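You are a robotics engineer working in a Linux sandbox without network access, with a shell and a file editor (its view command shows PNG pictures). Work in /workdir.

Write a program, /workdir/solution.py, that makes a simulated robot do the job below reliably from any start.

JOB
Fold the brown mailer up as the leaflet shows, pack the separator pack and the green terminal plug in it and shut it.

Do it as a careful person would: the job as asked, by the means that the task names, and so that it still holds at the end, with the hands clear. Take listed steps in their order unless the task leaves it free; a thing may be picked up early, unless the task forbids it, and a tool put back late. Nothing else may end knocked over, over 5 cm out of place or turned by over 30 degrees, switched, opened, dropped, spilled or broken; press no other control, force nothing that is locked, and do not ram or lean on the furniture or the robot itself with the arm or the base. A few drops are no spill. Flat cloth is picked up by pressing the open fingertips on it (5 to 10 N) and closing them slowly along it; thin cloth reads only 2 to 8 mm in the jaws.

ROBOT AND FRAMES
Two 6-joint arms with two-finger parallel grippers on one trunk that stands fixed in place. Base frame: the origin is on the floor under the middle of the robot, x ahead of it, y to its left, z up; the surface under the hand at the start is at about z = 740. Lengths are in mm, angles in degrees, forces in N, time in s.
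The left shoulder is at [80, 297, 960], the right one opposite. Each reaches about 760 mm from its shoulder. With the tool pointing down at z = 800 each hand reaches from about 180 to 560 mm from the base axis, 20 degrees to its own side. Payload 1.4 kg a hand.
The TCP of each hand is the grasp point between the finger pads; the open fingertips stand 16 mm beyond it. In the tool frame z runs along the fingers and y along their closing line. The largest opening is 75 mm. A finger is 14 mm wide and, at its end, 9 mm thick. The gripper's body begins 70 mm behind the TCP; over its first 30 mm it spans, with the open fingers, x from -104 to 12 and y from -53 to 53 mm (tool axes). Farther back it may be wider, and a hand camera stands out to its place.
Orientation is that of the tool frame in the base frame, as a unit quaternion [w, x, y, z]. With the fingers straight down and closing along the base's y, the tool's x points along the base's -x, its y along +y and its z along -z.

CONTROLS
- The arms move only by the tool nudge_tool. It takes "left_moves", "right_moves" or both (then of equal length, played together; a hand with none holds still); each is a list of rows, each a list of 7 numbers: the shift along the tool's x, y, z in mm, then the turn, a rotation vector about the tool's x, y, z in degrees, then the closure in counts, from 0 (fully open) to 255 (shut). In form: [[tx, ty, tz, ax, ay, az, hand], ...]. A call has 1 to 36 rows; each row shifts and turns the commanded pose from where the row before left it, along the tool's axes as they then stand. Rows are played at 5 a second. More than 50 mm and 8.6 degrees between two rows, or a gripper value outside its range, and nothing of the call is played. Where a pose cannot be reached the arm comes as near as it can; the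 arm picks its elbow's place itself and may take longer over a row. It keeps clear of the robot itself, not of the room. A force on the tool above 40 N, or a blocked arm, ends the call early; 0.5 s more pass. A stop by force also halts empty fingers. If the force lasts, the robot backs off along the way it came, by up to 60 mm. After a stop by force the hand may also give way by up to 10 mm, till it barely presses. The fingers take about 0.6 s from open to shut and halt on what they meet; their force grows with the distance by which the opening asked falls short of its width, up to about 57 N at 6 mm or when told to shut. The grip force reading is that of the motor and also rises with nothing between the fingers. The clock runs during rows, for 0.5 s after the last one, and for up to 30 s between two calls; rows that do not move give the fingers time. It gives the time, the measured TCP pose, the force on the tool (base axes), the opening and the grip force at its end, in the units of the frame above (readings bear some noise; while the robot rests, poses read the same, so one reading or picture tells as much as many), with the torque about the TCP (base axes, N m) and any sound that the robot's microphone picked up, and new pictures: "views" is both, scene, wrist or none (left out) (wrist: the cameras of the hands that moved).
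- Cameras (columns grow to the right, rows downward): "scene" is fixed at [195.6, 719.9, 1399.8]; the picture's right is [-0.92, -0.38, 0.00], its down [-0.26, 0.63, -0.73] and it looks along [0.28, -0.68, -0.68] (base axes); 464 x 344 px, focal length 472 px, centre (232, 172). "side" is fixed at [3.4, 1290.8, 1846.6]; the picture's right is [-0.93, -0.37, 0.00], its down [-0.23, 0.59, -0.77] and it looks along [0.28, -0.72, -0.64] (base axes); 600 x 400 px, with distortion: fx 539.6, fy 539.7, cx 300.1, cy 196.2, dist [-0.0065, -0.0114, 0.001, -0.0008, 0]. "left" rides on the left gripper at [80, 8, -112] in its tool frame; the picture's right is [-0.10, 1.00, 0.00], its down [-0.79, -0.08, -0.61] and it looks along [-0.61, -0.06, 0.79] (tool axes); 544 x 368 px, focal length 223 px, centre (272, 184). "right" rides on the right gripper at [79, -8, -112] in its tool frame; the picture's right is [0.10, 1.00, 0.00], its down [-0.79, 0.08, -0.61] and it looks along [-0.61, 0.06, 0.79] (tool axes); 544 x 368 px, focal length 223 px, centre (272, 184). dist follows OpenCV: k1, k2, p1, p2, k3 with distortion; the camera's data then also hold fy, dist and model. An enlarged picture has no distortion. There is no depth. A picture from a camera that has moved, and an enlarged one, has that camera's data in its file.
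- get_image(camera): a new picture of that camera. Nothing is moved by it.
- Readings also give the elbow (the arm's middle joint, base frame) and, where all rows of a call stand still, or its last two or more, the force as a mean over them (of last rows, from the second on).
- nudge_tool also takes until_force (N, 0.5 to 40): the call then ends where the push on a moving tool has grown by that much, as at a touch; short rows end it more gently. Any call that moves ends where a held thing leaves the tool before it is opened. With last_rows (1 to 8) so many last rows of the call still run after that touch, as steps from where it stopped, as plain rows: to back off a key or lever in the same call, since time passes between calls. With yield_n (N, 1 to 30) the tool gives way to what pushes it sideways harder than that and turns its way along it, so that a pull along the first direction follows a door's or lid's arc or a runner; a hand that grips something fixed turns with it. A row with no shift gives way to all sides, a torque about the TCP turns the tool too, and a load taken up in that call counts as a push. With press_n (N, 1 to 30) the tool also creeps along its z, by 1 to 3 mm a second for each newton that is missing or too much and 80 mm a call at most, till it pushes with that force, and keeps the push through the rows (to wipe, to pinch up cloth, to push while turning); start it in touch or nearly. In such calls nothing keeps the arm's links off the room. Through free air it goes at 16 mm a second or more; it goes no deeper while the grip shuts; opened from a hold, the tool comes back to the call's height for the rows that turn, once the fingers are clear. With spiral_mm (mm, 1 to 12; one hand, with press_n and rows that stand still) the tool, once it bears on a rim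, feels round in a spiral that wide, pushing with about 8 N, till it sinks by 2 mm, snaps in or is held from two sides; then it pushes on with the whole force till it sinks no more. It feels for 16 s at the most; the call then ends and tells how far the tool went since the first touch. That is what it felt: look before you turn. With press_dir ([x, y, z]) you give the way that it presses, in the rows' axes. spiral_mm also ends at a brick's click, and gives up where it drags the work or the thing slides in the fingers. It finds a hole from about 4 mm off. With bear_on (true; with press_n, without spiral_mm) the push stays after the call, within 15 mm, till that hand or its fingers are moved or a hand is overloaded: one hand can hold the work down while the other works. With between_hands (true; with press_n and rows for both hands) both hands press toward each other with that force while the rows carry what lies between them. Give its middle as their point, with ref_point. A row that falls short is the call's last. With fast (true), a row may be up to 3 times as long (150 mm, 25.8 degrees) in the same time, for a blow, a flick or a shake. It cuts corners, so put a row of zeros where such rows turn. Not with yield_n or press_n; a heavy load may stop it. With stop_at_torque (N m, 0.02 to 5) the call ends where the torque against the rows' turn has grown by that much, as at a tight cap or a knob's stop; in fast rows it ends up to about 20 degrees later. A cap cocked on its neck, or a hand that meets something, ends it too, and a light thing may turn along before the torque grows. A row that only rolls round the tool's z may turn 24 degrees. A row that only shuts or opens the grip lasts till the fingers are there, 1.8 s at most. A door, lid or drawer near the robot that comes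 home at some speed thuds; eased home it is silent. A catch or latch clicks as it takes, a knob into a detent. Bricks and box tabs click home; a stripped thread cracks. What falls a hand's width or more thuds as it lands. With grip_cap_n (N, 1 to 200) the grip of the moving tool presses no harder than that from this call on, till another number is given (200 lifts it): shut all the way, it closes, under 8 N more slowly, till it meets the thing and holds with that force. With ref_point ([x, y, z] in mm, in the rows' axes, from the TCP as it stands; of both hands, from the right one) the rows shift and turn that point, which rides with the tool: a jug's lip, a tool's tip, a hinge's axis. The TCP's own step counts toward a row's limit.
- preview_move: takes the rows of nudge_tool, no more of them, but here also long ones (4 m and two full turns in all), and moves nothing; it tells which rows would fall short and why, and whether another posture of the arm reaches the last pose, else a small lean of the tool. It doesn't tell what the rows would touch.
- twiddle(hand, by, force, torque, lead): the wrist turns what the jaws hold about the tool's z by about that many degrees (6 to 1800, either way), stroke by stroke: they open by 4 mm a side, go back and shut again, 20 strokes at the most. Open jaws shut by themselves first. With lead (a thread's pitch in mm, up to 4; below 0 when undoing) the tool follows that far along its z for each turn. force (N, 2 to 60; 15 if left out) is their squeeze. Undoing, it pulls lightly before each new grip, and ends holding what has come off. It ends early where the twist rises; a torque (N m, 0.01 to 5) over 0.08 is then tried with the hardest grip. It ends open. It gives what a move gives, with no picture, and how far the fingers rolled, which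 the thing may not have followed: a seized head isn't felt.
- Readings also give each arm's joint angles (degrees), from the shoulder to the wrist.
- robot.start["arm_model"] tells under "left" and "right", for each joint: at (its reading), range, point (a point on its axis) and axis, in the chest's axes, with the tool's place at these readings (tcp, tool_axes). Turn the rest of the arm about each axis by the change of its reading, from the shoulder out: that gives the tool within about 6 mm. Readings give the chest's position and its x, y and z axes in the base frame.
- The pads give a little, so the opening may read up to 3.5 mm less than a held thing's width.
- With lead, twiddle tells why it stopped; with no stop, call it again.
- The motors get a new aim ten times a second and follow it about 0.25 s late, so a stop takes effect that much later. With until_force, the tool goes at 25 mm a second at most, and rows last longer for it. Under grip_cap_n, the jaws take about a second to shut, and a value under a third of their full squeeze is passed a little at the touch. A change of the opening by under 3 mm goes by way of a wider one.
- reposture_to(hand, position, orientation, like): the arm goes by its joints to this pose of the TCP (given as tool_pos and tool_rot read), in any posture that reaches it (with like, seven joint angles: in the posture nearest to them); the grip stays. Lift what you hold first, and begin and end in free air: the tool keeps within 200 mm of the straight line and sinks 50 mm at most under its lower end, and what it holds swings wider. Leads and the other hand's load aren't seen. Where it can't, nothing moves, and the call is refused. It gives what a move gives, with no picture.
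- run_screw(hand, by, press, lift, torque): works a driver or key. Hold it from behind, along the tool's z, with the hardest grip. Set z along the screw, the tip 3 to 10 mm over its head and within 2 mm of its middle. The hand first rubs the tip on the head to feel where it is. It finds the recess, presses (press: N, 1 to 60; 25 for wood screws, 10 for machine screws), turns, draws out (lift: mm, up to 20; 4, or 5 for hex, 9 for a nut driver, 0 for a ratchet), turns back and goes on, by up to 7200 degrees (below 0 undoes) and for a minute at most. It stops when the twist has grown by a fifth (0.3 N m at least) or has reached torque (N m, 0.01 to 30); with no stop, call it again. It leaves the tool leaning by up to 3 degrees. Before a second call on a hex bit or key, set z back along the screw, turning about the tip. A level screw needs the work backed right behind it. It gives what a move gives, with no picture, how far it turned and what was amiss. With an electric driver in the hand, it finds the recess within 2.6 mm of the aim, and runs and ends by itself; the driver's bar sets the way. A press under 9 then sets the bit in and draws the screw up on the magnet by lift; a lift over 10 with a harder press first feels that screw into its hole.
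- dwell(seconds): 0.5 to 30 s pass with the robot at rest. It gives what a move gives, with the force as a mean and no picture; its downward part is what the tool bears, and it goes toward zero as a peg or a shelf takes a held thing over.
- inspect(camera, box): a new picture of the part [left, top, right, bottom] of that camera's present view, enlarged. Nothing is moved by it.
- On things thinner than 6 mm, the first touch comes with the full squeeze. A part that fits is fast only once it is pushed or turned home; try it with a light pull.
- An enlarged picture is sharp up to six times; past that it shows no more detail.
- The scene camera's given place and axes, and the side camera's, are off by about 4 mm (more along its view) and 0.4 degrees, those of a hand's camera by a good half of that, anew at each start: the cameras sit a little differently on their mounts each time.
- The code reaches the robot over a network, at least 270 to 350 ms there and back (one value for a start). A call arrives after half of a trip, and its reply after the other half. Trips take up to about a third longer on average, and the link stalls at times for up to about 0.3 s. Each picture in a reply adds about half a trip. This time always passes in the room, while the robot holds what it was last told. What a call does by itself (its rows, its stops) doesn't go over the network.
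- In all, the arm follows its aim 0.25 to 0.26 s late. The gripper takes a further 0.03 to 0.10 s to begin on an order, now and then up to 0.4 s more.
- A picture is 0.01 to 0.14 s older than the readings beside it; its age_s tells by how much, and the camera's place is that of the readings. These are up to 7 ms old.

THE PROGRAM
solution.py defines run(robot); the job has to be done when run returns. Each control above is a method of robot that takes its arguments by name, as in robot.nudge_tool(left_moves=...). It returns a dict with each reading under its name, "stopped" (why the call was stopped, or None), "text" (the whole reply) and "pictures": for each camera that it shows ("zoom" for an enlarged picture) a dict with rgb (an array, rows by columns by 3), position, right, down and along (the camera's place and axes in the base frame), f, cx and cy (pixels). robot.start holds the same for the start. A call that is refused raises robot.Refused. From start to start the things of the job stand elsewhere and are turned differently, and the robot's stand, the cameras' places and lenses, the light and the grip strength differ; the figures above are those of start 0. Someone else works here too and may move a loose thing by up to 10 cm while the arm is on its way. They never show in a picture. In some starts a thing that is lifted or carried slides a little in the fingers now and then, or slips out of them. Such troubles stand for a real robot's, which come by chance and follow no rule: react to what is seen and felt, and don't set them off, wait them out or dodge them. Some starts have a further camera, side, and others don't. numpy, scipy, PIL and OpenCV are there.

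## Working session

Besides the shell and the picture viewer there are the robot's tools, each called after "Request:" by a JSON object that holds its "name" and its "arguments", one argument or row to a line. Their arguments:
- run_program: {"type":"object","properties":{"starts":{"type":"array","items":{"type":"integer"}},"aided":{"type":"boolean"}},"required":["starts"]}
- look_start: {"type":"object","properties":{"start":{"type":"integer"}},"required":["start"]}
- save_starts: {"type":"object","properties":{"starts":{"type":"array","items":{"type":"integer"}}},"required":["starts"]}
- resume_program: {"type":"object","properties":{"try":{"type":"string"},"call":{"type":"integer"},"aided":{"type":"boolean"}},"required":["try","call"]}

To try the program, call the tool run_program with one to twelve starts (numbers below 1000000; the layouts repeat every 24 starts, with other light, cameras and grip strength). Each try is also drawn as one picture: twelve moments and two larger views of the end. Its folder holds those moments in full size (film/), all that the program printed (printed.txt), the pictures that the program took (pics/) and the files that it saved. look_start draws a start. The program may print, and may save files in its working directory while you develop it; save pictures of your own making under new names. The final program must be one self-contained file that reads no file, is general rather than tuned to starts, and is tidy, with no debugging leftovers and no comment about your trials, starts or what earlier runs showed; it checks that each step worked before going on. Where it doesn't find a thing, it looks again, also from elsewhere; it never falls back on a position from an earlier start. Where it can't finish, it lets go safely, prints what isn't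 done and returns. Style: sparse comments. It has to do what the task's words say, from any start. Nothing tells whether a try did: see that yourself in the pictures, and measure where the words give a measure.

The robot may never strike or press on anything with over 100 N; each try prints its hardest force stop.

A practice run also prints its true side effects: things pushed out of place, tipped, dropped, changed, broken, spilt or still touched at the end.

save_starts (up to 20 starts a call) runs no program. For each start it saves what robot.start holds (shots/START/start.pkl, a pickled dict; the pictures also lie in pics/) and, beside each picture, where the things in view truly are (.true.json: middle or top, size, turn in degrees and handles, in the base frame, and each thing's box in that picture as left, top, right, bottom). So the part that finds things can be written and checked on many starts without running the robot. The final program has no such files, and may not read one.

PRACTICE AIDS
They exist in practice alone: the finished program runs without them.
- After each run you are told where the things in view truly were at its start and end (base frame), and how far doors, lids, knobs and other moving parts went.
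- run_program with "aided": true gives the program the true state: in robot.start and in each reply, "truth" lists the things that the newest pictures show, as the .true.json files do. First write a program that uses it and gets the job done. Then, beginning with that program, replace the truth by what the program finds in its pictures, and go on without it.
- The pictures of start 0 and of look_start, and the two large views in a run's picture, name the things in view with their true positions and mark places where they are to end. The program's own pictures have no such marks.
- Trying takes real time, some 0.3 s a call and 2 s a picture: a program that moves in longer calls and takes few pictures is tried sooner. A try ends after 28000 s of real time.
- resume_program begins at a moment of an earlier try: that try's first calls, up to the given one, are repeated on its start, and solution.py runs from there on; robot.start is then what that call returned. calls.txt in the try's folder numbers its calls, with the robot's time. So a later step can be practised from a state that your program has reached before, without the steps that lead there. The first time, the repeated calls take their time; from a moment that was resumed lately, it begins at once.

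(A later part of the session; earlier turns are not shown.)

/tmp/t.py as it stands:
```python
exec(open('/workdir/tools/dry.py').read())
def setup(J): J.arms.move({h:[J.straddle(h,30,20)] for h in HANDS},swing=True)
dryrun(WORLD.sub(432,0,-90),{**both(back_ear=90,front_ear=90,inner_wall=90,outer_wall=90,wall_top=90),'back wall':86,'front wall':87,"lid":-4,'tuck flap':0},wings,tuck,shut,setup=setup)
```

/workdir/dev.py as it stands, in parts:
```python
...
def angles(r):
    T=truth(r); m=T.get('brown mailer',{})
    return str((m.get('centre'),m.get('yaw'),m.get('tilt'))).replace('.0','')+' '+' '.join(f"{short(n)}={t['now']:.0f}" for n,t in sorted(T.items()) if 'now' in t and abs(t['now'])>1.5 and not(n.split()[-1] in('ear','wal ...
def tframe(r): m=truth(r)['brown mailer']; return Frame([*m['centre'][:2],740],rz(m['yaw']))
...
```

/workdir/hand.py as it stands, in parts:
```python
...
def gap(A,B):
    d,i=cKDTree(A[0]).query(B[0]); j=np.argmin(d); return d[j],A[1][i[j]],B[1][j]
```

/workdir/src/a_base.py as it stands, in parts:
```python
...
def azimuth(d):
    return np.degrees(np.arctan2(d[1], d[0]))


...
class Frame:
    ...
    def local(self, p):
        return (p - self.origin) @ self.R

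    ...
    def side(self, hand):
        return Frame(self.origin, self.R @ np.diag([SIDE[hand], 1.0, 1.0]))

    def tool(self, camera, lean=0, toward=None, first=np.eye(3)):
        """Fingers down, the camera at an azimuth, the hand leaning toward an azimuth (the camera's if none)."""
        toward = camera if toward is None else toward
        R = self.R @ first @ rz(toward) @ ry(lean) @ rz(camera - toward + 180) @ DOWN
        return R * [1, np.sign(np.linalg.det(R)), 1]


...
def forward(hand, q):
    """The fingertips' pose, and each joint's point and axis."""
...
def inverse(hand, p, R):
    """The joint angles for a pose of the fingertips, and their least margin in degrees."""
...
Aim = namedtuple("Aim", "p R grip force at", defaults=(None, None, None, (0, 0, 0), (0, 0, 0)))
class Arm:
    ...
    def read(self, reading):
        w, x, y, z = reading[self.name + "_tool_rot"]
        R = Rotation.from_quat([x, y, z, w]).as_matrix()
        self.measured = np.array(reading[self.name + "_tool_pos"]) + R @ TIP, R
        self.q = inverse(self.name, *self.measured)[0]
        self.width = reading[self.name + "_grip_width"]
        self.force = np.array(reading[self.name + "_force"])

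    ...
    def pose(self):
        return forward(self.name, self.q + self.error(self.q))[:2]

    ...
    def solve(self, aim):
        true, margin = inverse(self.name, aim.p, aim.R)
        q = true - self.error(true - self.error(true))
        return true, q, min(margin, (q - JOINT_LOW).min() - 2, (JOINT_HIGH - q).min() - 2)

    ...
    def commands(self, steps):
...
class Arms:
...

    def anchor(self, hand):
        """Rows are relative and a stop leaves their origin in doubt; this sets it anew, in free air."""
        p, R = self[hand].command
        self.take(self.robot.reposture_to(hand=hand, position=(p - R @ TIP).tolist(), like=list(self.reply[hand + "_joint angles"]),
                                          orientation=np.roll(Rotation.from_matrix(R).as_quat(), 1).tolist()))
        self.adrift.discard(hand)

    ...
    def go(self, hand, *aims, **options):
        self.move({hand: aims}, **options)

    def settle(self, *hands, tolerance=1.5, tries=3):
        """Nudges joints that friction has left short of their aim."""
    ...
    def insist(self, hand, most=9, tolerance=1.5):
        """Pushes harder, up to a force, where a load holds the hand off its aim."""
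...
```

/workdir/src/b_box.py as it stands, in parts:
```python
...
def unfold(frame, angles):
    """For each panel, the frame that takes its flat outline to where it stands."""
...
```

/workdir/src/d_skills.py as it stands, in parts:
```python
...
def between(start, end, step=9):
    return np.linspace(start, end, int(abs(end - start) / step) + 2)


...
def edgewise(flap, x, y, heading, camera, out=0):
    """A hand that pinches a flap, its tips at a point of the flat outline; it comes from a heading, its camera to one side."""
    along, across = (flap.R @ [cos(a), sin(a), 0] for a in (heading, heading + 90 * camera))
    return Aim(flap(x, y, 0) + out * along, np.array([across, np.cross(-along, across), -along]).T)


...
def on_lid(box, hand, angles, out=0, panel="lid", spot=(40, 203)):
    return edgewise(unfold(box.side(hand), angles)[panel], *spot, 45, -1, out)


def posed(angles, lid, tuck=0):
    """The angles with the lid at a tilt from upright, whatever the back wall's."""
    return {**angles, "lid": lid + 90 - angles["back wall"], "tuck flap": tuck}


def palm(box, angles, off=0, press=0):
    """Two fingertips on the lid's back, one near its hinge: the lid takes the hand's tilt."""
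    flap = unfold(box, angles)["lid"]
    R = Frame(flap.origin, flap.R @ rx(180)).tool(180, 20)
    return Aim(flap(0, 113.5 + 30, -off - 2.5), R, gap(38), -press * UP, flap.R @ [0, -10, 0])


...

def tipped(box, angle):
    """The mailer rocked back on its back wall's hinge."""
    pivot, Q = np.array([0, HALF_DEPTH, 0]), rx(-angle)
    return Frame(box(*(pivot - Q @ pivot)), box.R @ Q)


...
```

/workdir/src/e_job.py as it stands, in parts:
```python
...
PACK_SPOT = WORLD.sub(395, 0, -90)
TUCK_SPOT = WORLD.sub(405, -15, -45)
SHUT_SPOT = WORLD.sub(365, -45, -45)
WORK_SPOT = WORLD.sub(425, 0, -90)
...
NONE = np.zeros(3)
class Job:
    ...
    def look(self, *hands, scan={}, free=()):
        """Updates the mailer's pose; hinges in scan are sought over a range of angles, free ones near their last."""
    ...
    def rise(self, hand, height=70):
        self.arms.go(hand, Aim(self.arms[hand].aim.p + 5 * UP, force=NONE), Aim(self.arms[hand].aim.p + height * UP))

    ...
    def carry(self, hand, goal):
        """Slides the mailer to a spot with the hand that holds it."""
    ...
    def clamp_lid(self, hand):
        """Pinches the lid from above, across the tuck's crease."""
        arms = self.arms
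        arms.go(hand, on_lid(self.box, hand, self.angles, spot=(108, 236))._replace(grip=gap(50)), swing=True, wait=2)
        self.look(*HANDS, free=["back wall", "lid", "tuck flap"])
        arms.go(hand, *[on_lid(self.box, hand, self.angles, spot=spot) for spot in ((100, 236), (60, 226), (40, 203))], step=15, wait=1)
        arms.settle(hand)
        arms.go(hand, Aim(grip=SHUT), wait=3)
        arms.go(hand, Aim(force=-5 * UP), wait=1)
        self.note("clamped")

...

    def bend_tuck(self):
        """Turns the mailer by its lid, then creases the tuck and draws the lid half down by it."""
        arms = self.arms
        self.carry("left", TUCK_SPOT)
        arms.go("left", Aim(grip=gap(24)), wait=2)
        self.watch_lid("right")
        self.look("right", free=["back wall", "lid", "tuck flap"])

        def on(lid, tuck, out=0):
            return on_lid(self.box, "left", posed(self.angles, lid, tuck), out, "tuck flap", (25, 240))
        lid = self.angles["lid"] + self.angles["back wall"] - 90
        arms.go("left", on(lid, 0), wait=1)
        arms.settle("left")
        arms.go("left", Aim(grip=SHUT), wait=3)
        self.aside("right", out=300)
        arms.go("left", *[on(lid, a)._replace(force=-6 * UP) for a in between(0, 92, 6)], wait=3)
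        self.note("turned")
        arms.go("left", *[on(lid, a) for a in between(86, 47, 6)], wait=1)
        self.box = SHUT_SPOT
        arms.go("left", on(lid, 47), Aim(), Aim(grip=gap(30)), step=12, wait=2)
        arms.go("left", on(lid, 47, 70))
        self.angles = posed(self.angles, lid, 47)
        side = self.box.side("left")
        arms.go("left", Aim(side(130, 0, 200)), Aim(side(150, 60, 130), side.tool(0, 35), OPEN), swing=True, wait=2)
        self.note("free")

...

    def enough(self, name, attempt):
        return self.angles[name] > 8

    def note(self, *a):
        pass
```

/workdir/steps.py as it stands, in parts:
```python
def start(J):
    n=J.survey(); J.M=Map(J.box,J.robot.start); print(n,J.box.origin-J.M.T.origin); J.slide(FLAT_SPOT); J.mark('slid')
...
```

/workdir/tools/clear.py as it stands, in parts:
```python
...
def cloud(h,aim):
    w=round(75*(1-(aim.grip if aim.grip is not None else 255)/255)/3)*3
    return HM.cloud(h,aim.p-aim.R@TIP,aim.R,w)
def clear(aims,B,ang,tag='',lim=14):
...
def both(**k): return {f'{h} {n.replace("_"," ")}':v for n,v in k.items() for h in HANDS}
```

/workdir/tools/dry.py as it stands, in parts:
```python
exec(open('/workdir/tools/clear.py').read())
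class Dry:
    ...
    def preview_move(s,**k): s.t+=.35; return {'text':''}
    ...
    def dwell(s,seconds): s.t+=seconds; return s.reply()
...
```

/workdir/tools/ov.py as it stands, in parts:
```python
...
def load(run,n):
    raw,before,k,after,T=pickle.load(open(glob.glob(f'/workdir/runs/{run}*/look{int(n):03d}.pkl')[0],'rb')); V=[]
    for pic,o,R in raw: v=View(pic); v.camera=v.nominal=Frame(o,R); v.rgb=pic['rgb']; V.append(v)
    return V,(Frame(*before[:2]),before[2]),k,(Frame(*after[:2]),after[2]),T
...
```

View /workdir/start0/pics/000_side.png

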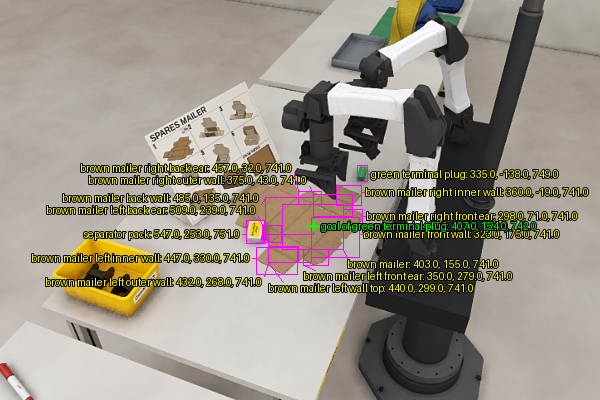

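```bash
cd /workdir; python3 tools/mont.py view/a.png 3 1 runs/068_start22/pics/{716_right,726_scene,735_scene,736_left,749_scene,752_left}.png; cat tools/mont.py; ls view | head -30
```

```text
import sys,glob,numpy as np,cv2
from PIL import Image
# mont.py out cols scale files...
out,cols,sc=sys.argv[1],int(sys.argv[2]),float(sys.argv[3]); fs=sys.argv[4:]
W,H=int(464*sc),int(344*sc); ims=[]
for f in fs:
    im=np.array(Image.open(f).convert('RGB').resize((W,H),Image.LANCZOS))
    cv2.putText(im,f.split('/')[-1][:-4],(4,14),0,0.5,(255,0,0),1); ims.append(im)
while len(ims)%cols: ims.append(ims[0]*0)
Image.fromarray(np.vstack([np.hstack(ims[i:i+cols]) for i in range(0,len(ims),cols)])).save(out)
a.png
b.png
rect.png
s1.png
s2.png
```

View /workdir/view/a.png

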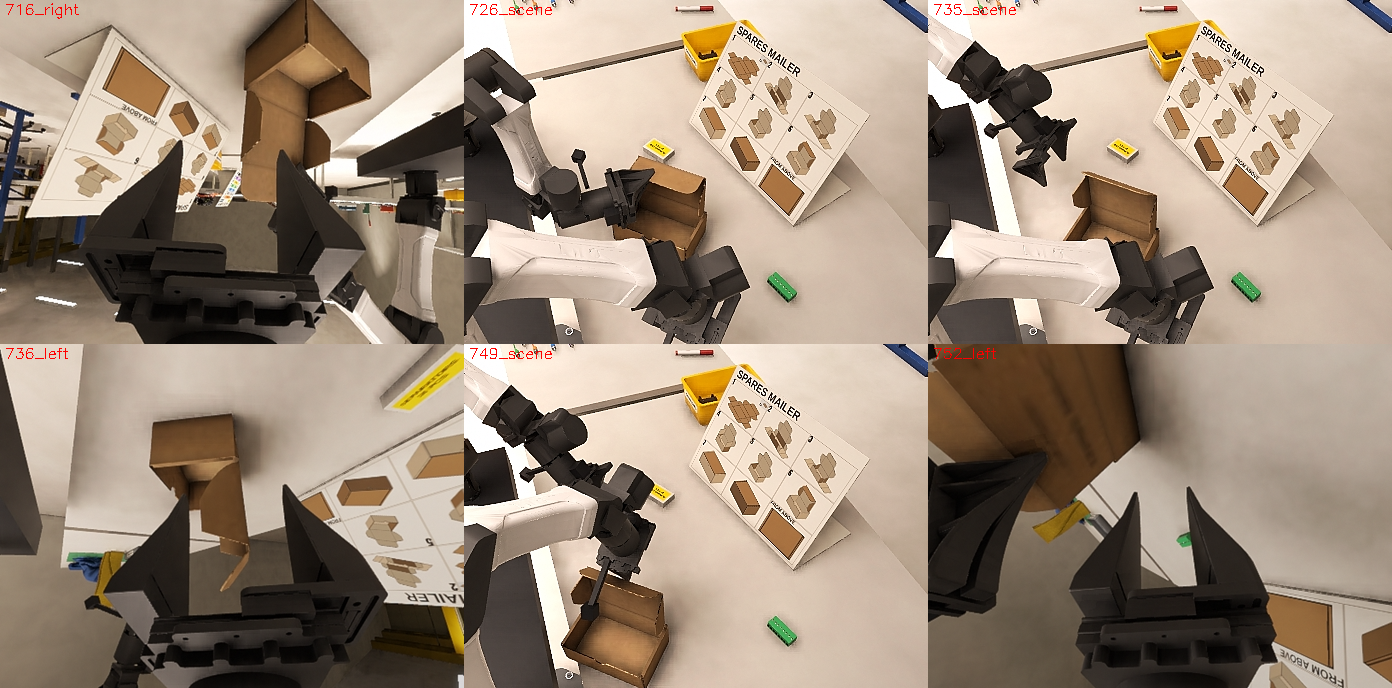

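```bash
cd /workdir
cat > /tmp/s1.py <<'E'
exec(open('/workdir/tools/clear.py').read())
ang={**both(back_ear=90,front_ear=90,inner_wall=90,outer_wall=90,wall_top=90,lid_wing=80),'back wall':86,'front wall':87}
def grip(B,lid,tuck,head,out=0): return edgewise(unfold(B.side('left'),posed(ang,lid,tuck))['tuck flap'],25,240,head,-1,out)
def nut(B,lid,tuck,lean,a=38,b=44):
    Fs=unfold(B,posed(ang,lid,tuck)); P=Fs['tuck flap'](0,218+a,-.75); Q=Fs['lid'](0,218-b,-.75); d=(Q-P)@B.R
    return Aim((P+Q)/2,B.tool(180,lean,first=rx(azimuth(d[1:]))),gap(np.linalg.norm(d)))
res=[]
for x in (420,440,460,480):
  for y in (-40,0,40,80):
    for yaw in (-30,-45,-60,-75):
      for head in (30,45,60):
        B=WORLD.sub(x,y,yaw); A=[grip(B,l,t,head) for l,t in ((0,0),(0,50),(0,95),(30,52),(62,36))]
        m=[inverse('left',a.p,a.R)[1] for a in A]
        if min(m)<2: continue
        bar=999
        for a in A[2:]+[grip(B,30,50,head,60)]:
            X,L=cloud('left',a._replace(grip=255)); low=X[:,2]<872
            if low.any(): bar=min(bar,X[low,0].min())
        n=[min(inverse('left',*nut(B,l,t,lean)[:2])[1] for l,t in ((30,50),(48,70),(65,105))) for lean in (0,15,30)]
        res.append((min(min(m),(bar-165)/2),x,y,yaw,head,np.round(m),round(bar),np.round(n)))
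for r in sorted(res,key=lambda r:-r[0])[:22]: print(*r[1:])
E
time python3 /tmp/s1.py
```

```text
real	0m4.819s
user	0m4.294s
sys	0m0.449s
```

```bash
cd /workdir; cat > /tmp/s2.py <<'E'
exec(open('/tmp/s1.py').read().split('res=[]')[0])
for spot in ((405,-15,-45),(450,20,-45),(450,20,-70),(450,20,-90),(450,20,-20)):
  B=WORLD.sub(*spot); print(spot)
  for l,t in ((0,0),(0,92),(30,50),(45,45),(62,36)):
    a=grip(B,l,t,45); q,m=inverse('left',a.p,a.R); print('  ',l,t,a.p.round(),q.round(),round(m))
E
python3 /tmp/s2.py
```

```text
(405, -15, -45)
   0 0 [428.  43. 927.] [ 32.   9. 113.  13.  81.  -9.] 62
   0 92 [412.  28. 904.] [ 62.  48. 130. -91. 152. -94.] -3
   30 50 [376.  -9. 895.] [ 69.  38. 126. -56. 157. -66.] 21
   45 45 [360. -24. 875.] [ 72.  54. 121. -86. 162. -90.] 2
   62 36 [347. -37. 847.] [  74.   71.  110. -111.  163. -115.] -23
(450, 20, -45)
   0 0 [473.  78. 927.] [ 24.  14. 107.  16.  75. -15.] 68
   0 92 [457.  63. 904.] [ 53.  47. 131. -91. 143. -93.] -3
   30 50 [421.  26. 895.] [ 60.  38. 130. -64. 149. -71.] 24
   45 45 [405.  11. 875.] [ 64.  53. 125. -89. 154. -90.] -1
   62 36 [392.  -2. 847.] [  66.   69.  116. -109.  155. -108.] -21
(450, 20, -70)
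   0 0 [496.  63. 927.] [ 20.  27.  87.  33.  57. -40.] 55
   0 92 [475.  56. 904.] [ 42.  45. 142. -98. 107. -92.] -10
   30 50 [426.  38. 895.] [ 51.  34. 149. -84. 115. -80.] 4
   45 45 [405.  30. 875.] [  55.   51.  146. -107.  120.  -90.] -19
   62 36 [388.  24. 847.] [  58.   67.  140. -124.  123.  -99.] -36
(450, 20, -90)
   0 0 [508.  45. 927.] [ 19.  43.  60.  59.  48. -64.] 29
   0 92 [486.  45. 904.] [ 31.  45. 142. -99.  76. -91.] -11
   30 50 [434.  45. 895.] [ 36.  33. 154. -89.  81. -84.] -1
   45 45 [412.  45. 875.] [  39.   53.  154. -116.   84.  -90.] -28
   62 36 [394.  45. 847.] [  42.   71.  148. -135.   87.  -95.] -47
(450, 20, -20)
   0 0 [446.  83. 927.] [ 32.   8. 115.  13.  98.   9.] 60
   0 92 [439.  62. 904.] [  57.   55.  112.  -87.  172. -101.] 1
   30 50 [421.  13. 895.] [ 62.  48.  91.  13. 172. -20.] 6
   45 45 [413.  -7. 875.] [ 64.  63.  96. -69. 179. -90.] -1
   62 36 [407. -25. 847.] [ 65. 106.  31. 222. 174. 173.] -134
```

```bash
cd /workdir; cat > /tmp/s2.py <<'E'
exec(open('/tmp/s1.py').read().split('res=[]')[0])
def grip(B,lid,tuck,head,cam,out=0): return edgewise(unfold(B.side('left'),posed(ang,lid,tuck))['tuck flap'],25 if head<70 else 0,240,head,cam,out)
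res=[]
B0=WORLD.sub(0,0,0)
for head in (20,35,50,65,90):
 for cam in (-1,1):
  L=[grip(B0,l,t,head,cam) for l,t in ((0,0),(0,50),(0,80),(0,100),(30,50),(55,40))]
  for x in (380,420,460):
   for y in (-200,-150,-100,-50,0,50,100):
    for yaw in range(-180,180,10):
        B=WORLD.sub(x,y,yaw); A=[Aim(B(*B0.local(a.p)),B.R@a.R) for a in L]
        m=[inverse('left',a.p,a.R)[1] for a in A]
        if min(m[:3])<2: continue
        bar=999
        for a in A[3:]:
            W=a.p-np.outer([100,200,260],a.R[:,2]); bar=min(bar,(W[:,0]-45).min())
        res.append((min(min(m),(bar-165)/2),x,y,yaw,head,cam,np.round(m),round(bar)))
for r in sorted(res,key=lambda r:-r[0])[:25]: print(*r[1:])
E
time python3 /tmp/s2.py
```

```text
460 -200 -70 20 -1 [58. 48. 25. 11. 21.  6.] 193
460 -200 -80 35 -1 [15. 62. 31. 10. 26.  4.] 178
420 -150 -110 20 1 [ 3. 15. 25. 23. 24.  5.] 337
460 -200 -80 20 -1 [45. 50. 26. 12. 19.  2.] 232
460 -200 -90 20 -1 [26. 54. 28. 14. 19.  0.] 276
420 -100 -110 20 1 [14. 20. 23. 16. 23. -1.] 337
420 -200 -80 20 -1 [50. 46. 21.  7. 15. -2.] 192
460 -200 -60 20 -1 [66. 48. 26. 12. 24. 11.] 160
460 -150 -60 20 -1 [66. 42. 19.  4. 16.  2.] 160
460 -150 -70 20 -1 [54. 43. 19.  4. 13. -3.] 193
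460 -50 -100 20 1 [ 8. 17. 25. 14. 21. -3.] 325
420 -200 -90 35 -1 [15. 58. 27.  5. 20. -4.] 177
420 -200 -90 20 -1 [40. 49. 23.  8. 15. -4.] 236
420 -200 -100 20 -1 [22. 47. 26. 11. 17. -4.] 285
460 -150 -80 35 -1 [33. 60. 25.  3. 18. -5.] 178
420 -50 -110 20 1 [15. 17. 17. 10. 17. -6.] 337
420 -200 -70 20 -1 [61. 44. 21.  7. 17.  2.] 153
460 -150 -100 20 -1 [ 8. 39. 27. 10. 17. -6.] 325
460 -150 -80 20 -1 [43. 46. 20.  5. 12. -6.] 232
380 -200 -80 20 -1 [53. 42. 17.  2. 12. -5.] 152
420 -150 -70 20 -1 [57. 39. 14. -1. 10. -7.] 153
380 -100 -110 20 1 [10. 18. 25. 10. 18. -7.] 297
460 -100 -60 20 -1 [61. 38. 13. -3.  9. -7.] 160
460 0 -100 20 1 [18. 19. 20.  9. 20. -7.] 325
460 -150 -90 20 -1 [34. 51. 23.  7. 13. -7.] 276
real	0m9.181s
user	0m9.245s
sys	0m0.124s
```

```bash
cd /workdir; cat > /tmp/s3.py <<'E'
exec(open('/tmp/s1.py').read().split('res=[]')[0])
def grip(B,lid,tuck,head,cam,out=0): return edgewise(unfold(B.side('left'),posed(ang,lid,tuck))['tuck flap'],45,248,head,cam,out)
def nut(B,h,lid,tuck,lean,a=38,b=44,most=15):
    Fs=unfold(B,posed(ang,lid,tuck)); P=Fs['tuck flap'](0,218+a,-.75); Q=Fs['lid'](0,218-b,-.75); d=(Q-P)@B.R
    return Aim((P+Q)/2,B.side(h).tool(0,lean,first=rx(max(azimuth(d[1:]),-most))),gap(np.linalg.norm(d)))
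res=[]
B0=WORLD.sub(0,0,0)
for head in (0,10,20,30):
 for cam in (-1,1):
  L=[grip(B0,l,t,head,cam) for l,t in ((0,0),(0,50),(0,100),(30,50),(55,42))]
  for x in (380,410,440):
   for y in (-200,-150,-100,-50,0):
    for yaw in range(-140,-40,10):
        B=WORLD.sub(x,y,yaw); A=[Aim(B(*B0.local(a.p)),B.R@a.R) for a in L]
        m=[inverse('left',a.p,a.R)[1] for a in A]
        if min(m)<3: continue
        bar=999
        for a in A[2:]:
            X,_=cloud('left',a._replace(grip=255)); low=X[:,2]<872
            if low.any(): bar=min(bar,X[low,0].min())
        n=[max(min(inverse(h,*nut(B,h,l,t,lean)[:2])[1] for l,t in ((25,55),(48,62),(65,105))) for lean in (0,15,30)) for h in HANDS]
        c=[inverse(h,*on_lid(B,h,ang)[:2])[1] for h in HANDS]
        res.append((min(min(m),(bar-165)/2),x,y,yaw,head,cam,np.round(m),round(bar),'nut',np.round(n),'clamp',np.round(c)))
for r in sorted(res,key=lambda r:-r[0])[:30]: print(*r[1:])
E
time python3 /tmp/s3.py
```

```text
440 -200 -110 0 -1 [ 9. 10. 10. 12. 10.] 315 nut [-126.   24.] clamp [-100.   35.]
410 -200 -110 0 -1 [10. 12. 12. 14.  5.] 287 nut [-105.   28.] clamp [-78.  37.]
440 -150 -110 0 -1 [5. 5. 6. 6. 5.] 313 nut [-96.  29.] clamp [-78.  43.]
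440 -200 -100 0 -1 [19. 21. 18. 17.  4.] 275 nut [-106.   16.] clamp [-67.  21.]
440 -200 -50 0 -1 [23. 18.  8. 11.  6.] 144 nut [-31.   5.] clamp [ 50. -54.]
440 -200 -50 10 -1 [43. 31.  8. 18.  8.] 133 nut [-31.   5.] clamp [ 50. -54.]
440 -200 -60 20 -1 [66. 44.  6. 20.  4.] 133 nut [-42.   2.] clamp [ 41. -40.]
440 -200 -60 30 -1 [65. 59.  7. 28.  7.] 125 nut [-42.   2.] clamp [ 41. -40.]
440 -200 -50 20 -1 [63. 47.  9. 26. 11.] 125 nut [-31.   5.] clamp [ 50. -54.]
440 -200 -50 30 -1 [70. 54. 10. 36. 14.] 121 nut [-31.   5.] clamp [ 50. -54.]
410 -200 -50 0 -1 [20. 15.  5.  9.  4.] 120 nut [-21.   6.] clamp [ 58. -37.]
410 -200 -50 10 -1 [41. 30.  5. 16.  7.] 109 nut [-21.   6.] clamp [ 58. -37.]
410 -200 -60 30 -1 [72. 58.  4. 26.  5.] 101 nut [-26.   7.] clamp [ 51. -33.]
410 -200 -50 20 -1 [61. 46.  6. 24. 10.] 101 nut [-21.   6.] clamp [ 58. -37.]
410 -200 -50 30 -1 [73. 51.  7. 33. 12.] 97 nut [-21.   6.] clamp [ 58. -37.]
380 -200 -50 20 -1 [57. 45.  4. 23.  8.] 77 nut [-12.   8.] clamp [ 65. -29.]
380 -200 -50 30 -1 [68. 48.  4. 30. 10.] 73 nut [-12.   8.] clamp [ 65. -29.]
real	0m6.825s
user	0m6.522s
sys	0m0.332s
```

```bash
cd /workdir; cat > /tmp/s4.py <<'E'
exec(open('/tmp/s3.py').read().split('res=[]\nB0')[0])
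def grip(B,lid,tuck,head,cam,out=0): return edgewise(unfold(B.side('left'),posed(ang,lid,tuck))['tuck flap'],35,245,head,cam,out)
res=[]
B0=WORLD.sub(0,0,0)
for head in (20,30,45):
 for cam in (-1,):
  L=[grip(B0,l,t,head,cam) for l,t in ((0,0),(0,50),(0,88),(25,48),(48,37))]
  for x in (400,430,460):
   for y in (-150,-100,-50,0,50):
    for yaw in range(-90,-10,10):
        B=WORLD.sub(x,y,yaw); A=[Aim(B(*B0.local(a.p)),B.R@a.R) for a in L]
        m=[inverse('left',a.p,a.R)[1] for a in A]
        if min(m)<3: continue
        bar=999
        for a in A[2:]:
            X,_=cloud('left',a._replace(grip=255)); low=X[:,2]<872
            if low.any(): bar=min(bar,X[low,0].min())
        n=[max(min(inverse(h,*nut(B,h,l,t,lean,most=10)[:2])[1] for l,t in ((25,55),(48,62),(65,105))) for lean in (0,15,30)) for h in HANDS]
        c=[inverse(h,*on_lid(B,h,ang)[:2])[1] for h in HANDS]
        res.append((min(min(m),(bar-165)/2),x,y,yaw,head,cam,np.round(m),round(bar),'nut',np.round(n),'clamp',np.round(c)))
for r in sorted(res,key=lambda r:-r[0])[:24]: print(*r[1:])
E
time python3 /tmp/s4.py
```

```text
460 -100 -40 45 -1 [65. 41. 21. 21. 13.] 194 nut [28.  1.] clamp [ 73. -97.]
460 -150 -40 45 -1 [54. 39. 18. 19. 11.] 194 nut [-21.  -1.] clamp [ 63. -88.]
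460 50 -30 45 -1 [60. 42. 10. 20. 10.] 207 nut [ 59. -58.] clamp [  53. -167.]
460 -100 -20 30 -1 [63. 29. 13. 14.  8.] 181 nut [-26. -18.] clamp [  72. -121.]
460 0 -30 45 -1 [65. 38. 16. 17.  8.] 207 nut [ 57. -30.] clamp [  58. -145.]
460 -150 -20 30 -1 [60. 27. 11. 12.  6.] 206 nut [-62. -26.] clamp [  66. -107.]
430 50 -30 45 -1 [53. 39.  8. 16.  7.] 177 nut [ 61. -42.] clamp [  46. -142.]
430 -50 -20 30 -1 [48. 28. 13. 13.  7.] 176 nut [33. -9.] clamp [  57. -113.]
460 -50 -20 30 -1 [53. 31. 16. 16. 10.] 176 nut [ 24. -11.] clamp [  63. -139.]
460 -50 -30 45 -1 [72. 35. 12. 15.  5.] 207 nut [39. -7.] clamp [  64. -126.]
430 -100 -20 30 -1 [58. 26. 10. 11.  5.] 176 nut [-15. -16.] clamp [ 66. -95.]
430 0 -30 45 -1 [59. 36. 12. 14.  4.] 177 nut [ 59. -17.] clamp [  51. -119.]
460 -100 -30 45 -1 [67. 33.  9. 13.  4.] 207 nut [ 8. -5.] clamp [  73. -111.]
430 -150 -20 30 -1 [58. 24.  8. 10.  4.] 176 nut [-51. -25.] clamp [ 69. -81.]
460 -150 -80 30 -1 [44. 55. 12. 24.  3.] 174 nut [-46.   6.] clamp [ 12. -17.]
460 -150 -70 20 -1 [53. 42. 10. 19.  3.] 172 nut [-34.   0.] clamp [ 35. -36.]
460 0 -20 30 -1 [45. 35. 12. 18. 12.] 170 nut [ 46. -22.] clamp [  55. -161.]
460 50 -20 30 -1 [39. 39.  4. 22. 15.] 167 nut [ 58. -50.] clamp [  49. -186.]
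460 -150 -20 20 -1 [56. 31. 21. 20. 16.] 165 nut [-62. -26.] clamp [  66. -107.]
460 -50 -40 45 -1 [72. 44. 18. 23. 15.] 165 nut [ 46. -17.] clamp [  69. -110.]
430 -150 -40 45 -1 [61. 37. 15. 17.  8.] 164 nut [-0.  1.] clamp [ 70. -63.]
430 -100 -40 45 -1 [71. 39. 17. 18. 10.] 164 nut [37.  6.] clamp [ 70. -72.]
430 -50 -40 45 -1 [68. 41. 16. 20. 11.] 164 nut [55. -2.] clamp [ 62. -84.]
430 0 -40 45 -1 [62. 45.  8. 23. 14.] 164 nut [ 57. -21.] clamp [  56. -100.]
real	0m34.551s
user	0m34.453s
sys	0m0.236s
```

```bash
cd /workdir; python3 - <<'E'
import re
s=open('src/d_skills.py').read()
a=s.index('def palm('); b=s.index('def tipped(')
s=s[:a]+'''def spanning(box, angles):
    """The spots of two fingertips across the corner of tuck and lid, as the back one's place, a tilt and a width."""
    frames = unfold(box, angles)
    front, back = frames["tuck flap"](0, 218 + 36, -CARD / 2), frames["lid"](0, 218 - 48, -CARD / 2)
    tilt = max(azimuth(((back - front) @ box.R)[1:]), -17)
    way, normal = box.R @ [0, cos(tilt), sin(tilt)], frames["lid"].R[:, 2]
    width = min((back - front) @ normal / (way @ normal), 75)
    return front + width * way, tilt, width


def span(box, back, tilt, width, up=0):
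    return Aim(back + box.R @ [0, -cos(tilt), -sin(tilt)] * width / 2 + up * UP, box.tool(180, 15, first=rx(tilt)), gap(width))


'''+s[b:]
open('src/d_skills.py','w').write(s)
s=open('src/e_job.py').read()
a=s.index('    def bend_tuck('); b=s.index('    def enough(')
s=s[:a]+'''    def watch_front(self):
        self.arms.go("right", Aim(self.box(70, -150, 120), self.box.tool(285, 25), OPEN, NONE), step=35, swing=True, wait=2)

    def bend_tuck(self):
        """Turns the mailer by its lid, then creases the tuck and draws the lid half down by it."""
        arms = self.arms
        self.carry("left", TUCK_SPOT)
        arms.go("left", Aim(grip=gap(24)), wait=2)
        self.watch_front()
        self.look("right", free=["back wall", "lid", "tuck flap"])

        def on(lid, tuck, press=0, out=0):
            return on_lid(self.box, "left", posed(self.angles, lid, tuck), out, "tuck flap", (30, 242))._replace(force=-press * UP)
        lid = self.angles["lid"] + self.angles["back wall"] - 90
        arms.go("left", on(lid, 0), wait=1)
        arms.settle("left")
        arms.go("left", Aim(grip=SHUT), wait=3)
        arms.go("right", Aim(self.box(130, -190, 150)))
        most = max(a for a in range(70, 104, 2) if arms["left"].solve(on(lid, a))[2] > 3)
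        arms.go("left", *[on(lid, a, 6) for a in between(0, most, 6)], wait=1)
        arms.dwell(15)
        self.note("turned", most)
        most = max(a for a in range(30, 58, 2) if arms["left"].solve(on(a, 40))[2] > 3)
        arms.go("left", *[on(lid, a, 3) for a in between(80, 55, 6)], *[on(a, 55 - 15 * a / most, max(4 - a / 10, 1)) for a in between(lid, most, 5)], wait=1)
        arms.dwell(15)
        self.note("lowered", most)
        arms.go("left", on(40, 47), on(27, 53), Aim(), Aim(grip=gap(30)), step=12, wait=2)
        arms.go("left", on(27, 53, out=55))
        self.angles = posed(self.angles, 27, 53)
        self.note("free")

    def shut(self):
        arms = self.arms

        def at(lid, tuck, up=0):
            return span(self.box, *spanning(self.box, posed(self.angles, lid, tuck)), up)

        def check(*a):
            self.look(*HANDS, free=["back wall", "lid", "tuck flap"])
            self.note(*a)
        arms.go("left", Aim(arms["left"].aim.p + 50 * UP), at(27, 53, 45), swing=True)
        self.watch_front()
        check()
        lid, tuck = self.angles["lid"] + self.angles["back wall"] - 90, self.angles["tuck flap"]
        arms.go("left", at(lid, tuck, 8), wait=1)
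        arms.settle("left")
        arms.go("left", *[at(lid + (48 - lid) * t, tuck + (61 - tuck) * t) for t in np.linspace(0, 1, 6)], step=8, wait=2)
        self.angles = posed(self.angles, 48, 61)
        check("down")
        for lid, tucks in ((48, (72, 82)), (49, (92, 101, 110)), (58, (110,)), (68, (110,))):
            arms.go("left", *[at(lid, a) for a in tucks], step=8, wait=2, slippery=True)
            self.angles = posed(self.angles, lid, tucks[-1])
            check(lid, tucks[-1])
        back, tilt, width = spanning(self.box, self.angles)
        arms.go("left", *[span(self.box, back, *a) for a in ((tilt - 2, width + 9), (5, 68), (-15, 75))], wait=1, slippery=True)
        self.note("let go")
        arms.go("left", *[span(self.box, unfold(self.box, posed(self.angles, a))["lid"](0, 170, -1), -15, 75) for a in between(68, 92, 5)], step=8, wait=1)
        arms.insist("left")
        self.note("home")
        arms.dwell(10)
        self.rise("left")
        self.note("released")
        arms.dwell(30)
        self.note("later")

'''+s[b:]
s=s.replace('TUCK_SPOT = WORLD.sub(405, -15, -45)\nSHUT_SPOT = WORLD.sub(365, -45, -45)','TUCK_SPOT = WORLD.sub(450, -70, -38)')
open('src/e_job.py','w').write(s)
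E
time python3 /tmp/t.py
```

```text
DRY ['tuck:30', 'bend_tuck:354']  {'lBAR': 150, 'lmargin': 5}
DRY ['tuck:30', 'bend_tuck:357']  {'lBAR': 156}
TROUBLE the left hand cannot reach [448. -75. 909.] ['shut:32', 'shut:371', 'commands:222']
DRY ['wings:26', 'carry:288']  {'r:f1+-fw': 2}
DRY ['carry:289', 'settle:330']  {'r:f1+-fw': 0}
DRY ['wings:27', 'clamp_lid:303']  {'r:f1--tf': 0}
DRY ['wings:27', 'clamp_lid:304']  {'r:f1+-tf': 0}
MARK wing 67
DRY ['wings:28', 'clamp_lid:303']  {'l:f1--tf': 0}
DRY ['wings:28', 'clamp_lid:304']  {'l:f1+-tf': 0}
MARK wings 100
MARK tuck 168
TROUBLE the left hand cannot reach [448. -75. 909.] ['shut:32', 'shut:371', 'commands:222']
real	1m19.123s
user	1m18.642s
sys	0m0.456s
```

```bash
cd /workdir; cat > /tmp/s5.py <<'E'
exec(open('/tmp/s1.py').read().split('res=[]')[0])
D=dict(pickle.load(open('/workdir/shots/22/start.pkl','rb'))); arm=Arm('left',D)
for spot in ((450,-70,-38),(450,-70,-33),(460,-50,-35),(465,-70,-38),(465,-40,-35),(450,-30,-30)):
  B=WORLD.sub(*spot); print(spot,end=' ')
  for l,t,f in ((0,60,6),(0,80,6),(0,96,6),(30,48,1),(50,40,1)):
    a=on_lid(B,'left',posed(ang,l,t),0,'tuck flap',(30,242))._replace(force=-f*UP,grip=255); m=inverse('left',a.p,a.R)[1]
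    try: q=arm.commands([a])[0][0]
    except Trouble: print('X',end=' '); continue
    p,R=forward('left',q)[:2]; X,L=cloud('left',Aim(p,R,255)); low=X[:,2]<868; i=np.argmin(X[low,0])
    print(f'm{m:.0f} {L[low][i]}{X[low][i,0]:.0f}',end=' | ')
  print([round(min(inverse('left',*Aim((s:=span(B,*spanning(B,posed(ang,l,t)),u)).p,B.tool(180,lean,first=rx(spanning(B,posed(ang,l,t))[1])))[:2])[1] for l,t,u in ((27,53,45),(48,61,0),(68,110,0)))) for lean in (15,22,30)])
E
python3 /tmp/s5.py
```

```text
(450, -70, -38) Traceback (most recent call last):
  File "/tmp/s5.py", line 9, in <module>
    p,R=forward('left',q)[:2]; X,L=cloud('left',Aim(p,R,255)); low=X[:,2]<868; i=np.argmin(X[low,0])
                                                                                 ~~~~~~~~~^^^^^^^^^^
    return _wrapfunc(a, 'argmin', axis=axis, out=out, **kwds)
    return bound(*args, **kwds)
ValueError: attempt to get argmin of an empty sequence
```

```bash
cd /workdir; sed -i 's/low=X\[:,2\]<868;/low=X[:,2]<max(868,X[:,2].min()+1);/' /tmp/s5.py; python3 /tmp/s5.py
```

```text
(450, -70, -38) m33 body337 | m21 body320 | m2 j4188 | m17 body289 | m11 j4150 | [-32, 4, 34]
(450, -70, -33) m28 body336 | m16 body318 | X m12 body290 | m6 j4158 | [-28, 11, 37]
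(460, -50, -35) m32 body346 | m20 body328 | X m16 body299 | m10 j4162 | [-27, 12, 37]
(465, -70, -38) m34 body352 | m23 body334 | m4 j4201 | m18 body304 | m12 j4163 | [-41, -17, 27]
(465, -40, -35) m33 body350 | m21 body332 | X m17 body304 | m11 j4166 | [-26, 13, 38]
(450, -30, -30) m28 body334 | m15 body317 | X m11 body291 | m5 j4161 | [1, 29, 46]
```

```bash
cd /workdir; sed -i 's/TUCK_SPOT = WORLD.sub(450, -70, -38)/TUCK_SPOT = WORLD.sub(475, -80, -38)/' src/e_job.py; sed -i 's/box.tool(180, 15, first=rx(tilt))/box.tool(180, 34, first=rx(tilt))/' src/d_skills.py
sed -i 's/,wings,tuck,shut,setup=setup)/,lambda J:J.arms.go("left",on_lid(J.box,"left",J.angles)._replace(grip=255),swing=True) or J.angles.update(both(lid_wing=80)),tuck,shut,setup=lambda J:None)/; s/WORLD.sub(432,0,-90)/PACK_SPOT/' /tmp/t.py; time python3 /tmp/t.py
```

```text
DRY ['tuck:30', 'bend_tuck:354']  {'lBAR': 171, 'lmargin': 6}
DRY ['tuck:30', 'bend_tuck:357']  {'lBAR': 177}
DRY ['dryrun:72', '<lambda>:3']  {'l:f1+-tf': 0}
MARK tuck 74
DRY ['shut:32', 'shut:381']  {'gap body-f2+': 18}
DRY ['shut:32', 'shut:381']  {'gap j5-body': 1}
DRY ['shut:32', 'shut:385']  {'gap j5-body': 2, 'gap body-body': 14}
MARK shut 148
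real	0m53.422s
user	0m40.396s
sys	0m0.683s
```

```bash
cd /workdir; sed -i 's/Aim(self.box(70, -150, 120), self.box.tool(285, 25), OPEN, NONE)/Aim(self.box(135, -125, 95), self.box.tool(305, 30), OPEN, NONE)/; /arms.go("right", Aim(self.box(130, -190, 150)))/d' src/e_job.py; time python3 /tmp/t.py
```

```text
DRY ['tuck:30', 'bend_tuck:353']  {'lBAR': 171, 'lmargin': 6}
DRY ['tuck:30', 'bend_tuck:356']  {'lBAR': 177}
DRY ['dryrun:72', '<lambda>:3']  {'l:f1+-tf': 0}
MARK tuck 73
MARK shut 146
real	0m47.273s
user	0m36.788s
sys	0m0.580s
```

Request:
{"name": "resume_program", "arguments": {
  "try": "066_start22",
  "call": 550,
  "aided": true
}}

```text
start 22: the program ran to its end; ended at 919 s after 123 calls; force stops 0; side effects: spares box flap is still touched; picture: runs/069_start22/film.png
truly, at the start (base frame, mm): brown mailer middle [365.0, -53.0, 741.0], turned -98.0 degrees; separator pack middle [488.0, 231.0, 749.0], turned 111.0 degrees; brown mailer inside top [369.0, -54.0, 742.0], turned -98.0 degrees; green terminal plug middle [605.0, -225.0, 749.0], turned -74.0 degrees; brown mailer left front ear middle [298.0, 64.0, 741.0], turned to -0.0 degrees (shut 90.0, open 0.0); brown mailer left wall top middle [385.0, 94.0, 741.0], turned to 0.0 degrees (shut 90.0, open 0.0); brown mailer left outer wall middle [381.0, 62.0, 741.0], turned to -0.0 degrees (shut 90.0, open 0.0); brown mailer left inner wall middle [389.0, 125.0, 741.0], turned to 0.0 degrees (shut 90.0, open 0.0); brown mailer front wall middle [283.0, -42.0, 741.0], turned to 0.0 degrees (shut 90.0, open 0.0); brown mailer left back ear middle [461.0, 42.0, 741.0], turned to 0.0 degrees (shut 90.0, open 0.0); brown mailer back wall middle [448.0, -64.0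, 741.0], turned to -0.0 degrees (shut 90.0, open 0.0); brown mailer left lid wing middle [544.0, 23.0, 741.0], turned to 0.0 degrees (shut 90.0, open 0.0); brown mailer right front ear middle [269.0, -148.0, 741.0], turned to -0.0 degrees (shut 90.0, open 0.0); brown mailer right outer wall middle [349.0, -168.0, 741.0], turned to -0.0 degrees (shut 90.0, open 0.0); brown mailer lid middle [529.0, -76.0, 741.0], turned to -0.0 degrees (shut 90.0, open 0.0); brown mailer right inner wall middle [340.0, -231.0, 741.0], turned to 0.0 degrees (shut 90.0, open 0.0)
truly, at the end (base frame, mm): brown mailer middle [490.0, -77.0, 741.0], turned -39.0 degrees; separator pack middle [496.0, 235.0, 749.0], turned 119.0 degrees; brown mailer inside top [492.0, -73.0, 742.0], turned -39.0 degrees; green terminal plug middle [605.0, -226.0, 749.0], turned -73.0 degrees; brown mailer tuck flap middle [508.0, -54.0, 903.0], turned to 93.8 degrees (shut 90.0, open 0.0); brown mailer left lid wing middle [448.0, 2.0, 854.0], turned to 79.2 degrees (shut 90.0, open 0.0); brown mailer lid middle [526.0, -32.0, 853.0], turned to 5.9 degrees (shut 90.0, open 0.0); brown mailer left wall top middle [425.0, -24.0, 801.0], turned to 87.0 degrees (shut 90.0, open 0.0); brown mailer right lid wing middle [575.0, -100.0, 854.0], turned to 81.0 degrees (shut 90.0, open 0.0); brown mailer left inner wall middle [427.0, -26.0, 772.0], turned to 92.3 degrees (shut 90.0, open 0.0); brown mailer left back ear middle [445.0, 1.0, 771.0], turned to 89.4 degrees (shut 90.0, open 0.0); brown mailer left outer wall middle [423.0, -23.0, 771.0], turned to 89.5 degrees (shut 90.0, open 0.0); brown mailer right front ear middle [536.0, -153.0, 771.0], turned to 89.4 degrees (shut 90.0, open 0.0); brown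 mailer back wall middle [525.0, -33.0, 771.0], turned to 85.6 degrees (shut 90.0, open 0.0); brown mailer right wall top middle [556.0, -129.0, 801.0], turned to 86.0 degrees (shut 90.0, open 0.0); brown mailer front wall middle [456.0, -119.0, 771.0], turned to 87.2 degrees (shut 90.0, open 0.0)
truly, parts that move: brown mailer left front ear turns from 90 (shut) to 0 (open) degrees: -0 at the start, -0 to 89.5 on the way, 89.5 at the end; brown mailer left wall top turns from 90 (shut) to 0 (open) degrees: 0 at the start, 0 to 87.3 on the way, 87 at the end; brown mailer left outer wall turns from 90 (shut) to 0 (open) degrees: -0 at the start, -0 to 89.5 on the way, 89.5 at the end; brown mailer left inner wall turns from 90 (shut) to 0 (open) degrees: 0 at the start, 0 to 92.3 on the way, 92.3 at the end; brown mailer front wall turns from 90 (shut) to 0 (open) degrees: 0 at the start, 0 to 87.3 on the way, 87.2 at the end; brown mailer left back ear turns from 90 (shut) to 0 (open) degrees: 0 at the start, 0 to 89.4 on the way, 89.4 at the end; brown mailer back wall turns from 90 (shut) to 0 (open) degrees: -0 at the start, -0 to 86.2 on the way, 85.6 at the end; brown mailer left lid wing turns from 90 (shut) to 0 (open) degrees: 0 at the start, -0.6 to 137.4 on the way, 79.2 at the end
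START ([440, 5, 741], -88, 0) bw=86 fw=87
L34 l 331 0.85 err[-0.4 -0.7] -0.7 |  | ([440, 5, 741], -88, 0) bw=86 fw=87
L35 l 308 0.85 err[-0.2 -0.7] 0.0 | bw=86 l=-0 | ([439, 6, 741], -88, 0) bw=86 fw=87
L36 lr 633 0.87 err[-0.5  0.9] -0.3 | bw=86 l=-1 tf=0 | ([401, 5, 741], -89, 0) riw=94
   clamped ([401, 6, 741], -89, 0) bw=86 fw=87 riw=94 w 75.0 0.9 er[ 1.4 -0.9 -2.8] F[-0.6  0.9  3.3]
   over ([400, 3, 745], -90, 4) bw=86 llw=137 l=3 riw=94 w 0.1 0.9 el[-3.5 -2.6 -0.9] F[-4.4 -4.8 -0.2] er[ 4.3  1.5 -3.3] F[0.9 1.6 3.8]
L37 l 268 0.63 err[2.7 3.7] -0.1 | llw=81 l=-2 | ([400, 4, 744], -90, 3) bw=86 fw=87 llw=79 l=2 rwt=86
MARK wing call 623 t 838.8
L38 lr 664 0.86 err[ 1.1 -1.4] -0.2 | bw=86 l=-1 tf=-1 | ([400, 4, 741], -90, 0) bw=86 llw=79 rwt=86
   clamped ([399, 3, 741], -89, 0) bw=86 fw=87 llw=79 rwt=86 w 1.1 74.9 el[-0.4  0.   0.1] F[0. 0. 4.]
   over ([398, 5, 746], -89, 5) bw=86 fw=87 llw=79 l=4 rlw=140 rwt=86 w 1.1 0.0 el[-2.2  2.6 -0.1] F[-1.6 -0.1  3.6] er[ 2.  -1.6 -0.4] F[ 4.7 -3.8  2.1]
L39 r 330 0.67 err[-0.2  4.9] -0.5 | rlw=80 l=-1 | ([399, 5, 744], -89, 3) bw=86 fw=87 llw=79 l=3 rlw=81 rwt=86
MARK wings call 651 t 874.6
L40 r 323 0.84 err[-2.2  1. ] -0.5 | bw=87 l=0 tf=-1 | ([487, -79, 741], -37, 0) bw=86 llw=79 rlw=81 rwt=86
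   turned 98 ([490, -77, 741], -39, 0) bw=86 fw=87 llw=79 l=6 rlw=81 rwt=86 tf=94 w 0.9 75.1 el[ 0.8 -0.9 -0.8] F[-1.4  0.7  6.6] er[ 0.6 -2.9 -1. ] F[-3.6 -2.  -0.3]
TROUBLE left hand would fall short: row 20, 21 (row 20: the arm would meet the robot's body; short by 9.0 mm and 2.0 degrees; no clear posture reaches the last pose from here; it does with the tool turned by [-2.0, 15.0, 0.0] degrees about the base axes) ['tuck:30', 'bend_tuck:353'] call 673 ([490, -77, 741], -39, 0) bw=86 fw=87 llw=79 l=6 rlw=81 rwt=86 tf=94
```

```bash
cd /workdir; python3 - <<'E'
s=open('src/a_base.py').read()
s=s.replace('''    def anchor(self, hand):''','''    def reaches(self, hand, aim, margin=3):
        """Whether the joints and the robot's own body allow a pose."""
        arm = self[hand]
        if arm.solve(aim)[2] < margin:
            return False
        rows = arm.rows(arm.commands([aim])[0], [arm.aim.grip])[0]
        return "fall short" not in self.robot.preview_move(**{hand + "_moves": rows})["text"]

    def anchor(self, hand):''')
open('src/a_base.py','w').write(s)
s=open('src/e_job.py').read()
s=s.replace('''most = max(a for a in range(70, 104, 2) if arms["left"].solve(on(lid, a))[2] > 3)''','''most = next((a for a in range(102, 70, -3) if arms.reaches("left", on(lid, a + 1, 7))), 70)''')
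s=s.replace('''most = max(a for a in range(30, 58, 2) if arms["left"].solve(on(a, 40))[2] > 3)''','''most = next((a for a in range(56, 35, -3) if arms.reaches("left", on(a + 1, 40, 2))), 35)''')
s=s.replace("arms.go(\"left\", on(40, 47), on(27, 53), Aim()","arms.go(\"left\", on(most - 12, 47), on(25, 53), Aim()").replace("on(27, 53, out=55)","on(25, 53, out=55)").replace("posed(self.angles, 27, 53)","posed(self.angles, 25, 53)").replace("at(27, 53, 45)","at(25, 53, 45)")
open('src/e_job.py','w').write(s)
E
time python3 /tmp/t.py
```

```text
DRY ['tuck:30', 'bend_tuck:353']  {'lBAR': 172}
DRY ['tuck:30', 'bend_tuck:356']  {'lBAR': 179}
DRY ['dryrun:72', '<lambda>:3']  {'l:f1+-tf': 0}
MARK tuck 73
MARK shut 147
real	0m41.398s
user	0m35.718s
sys	0m0.647s
```

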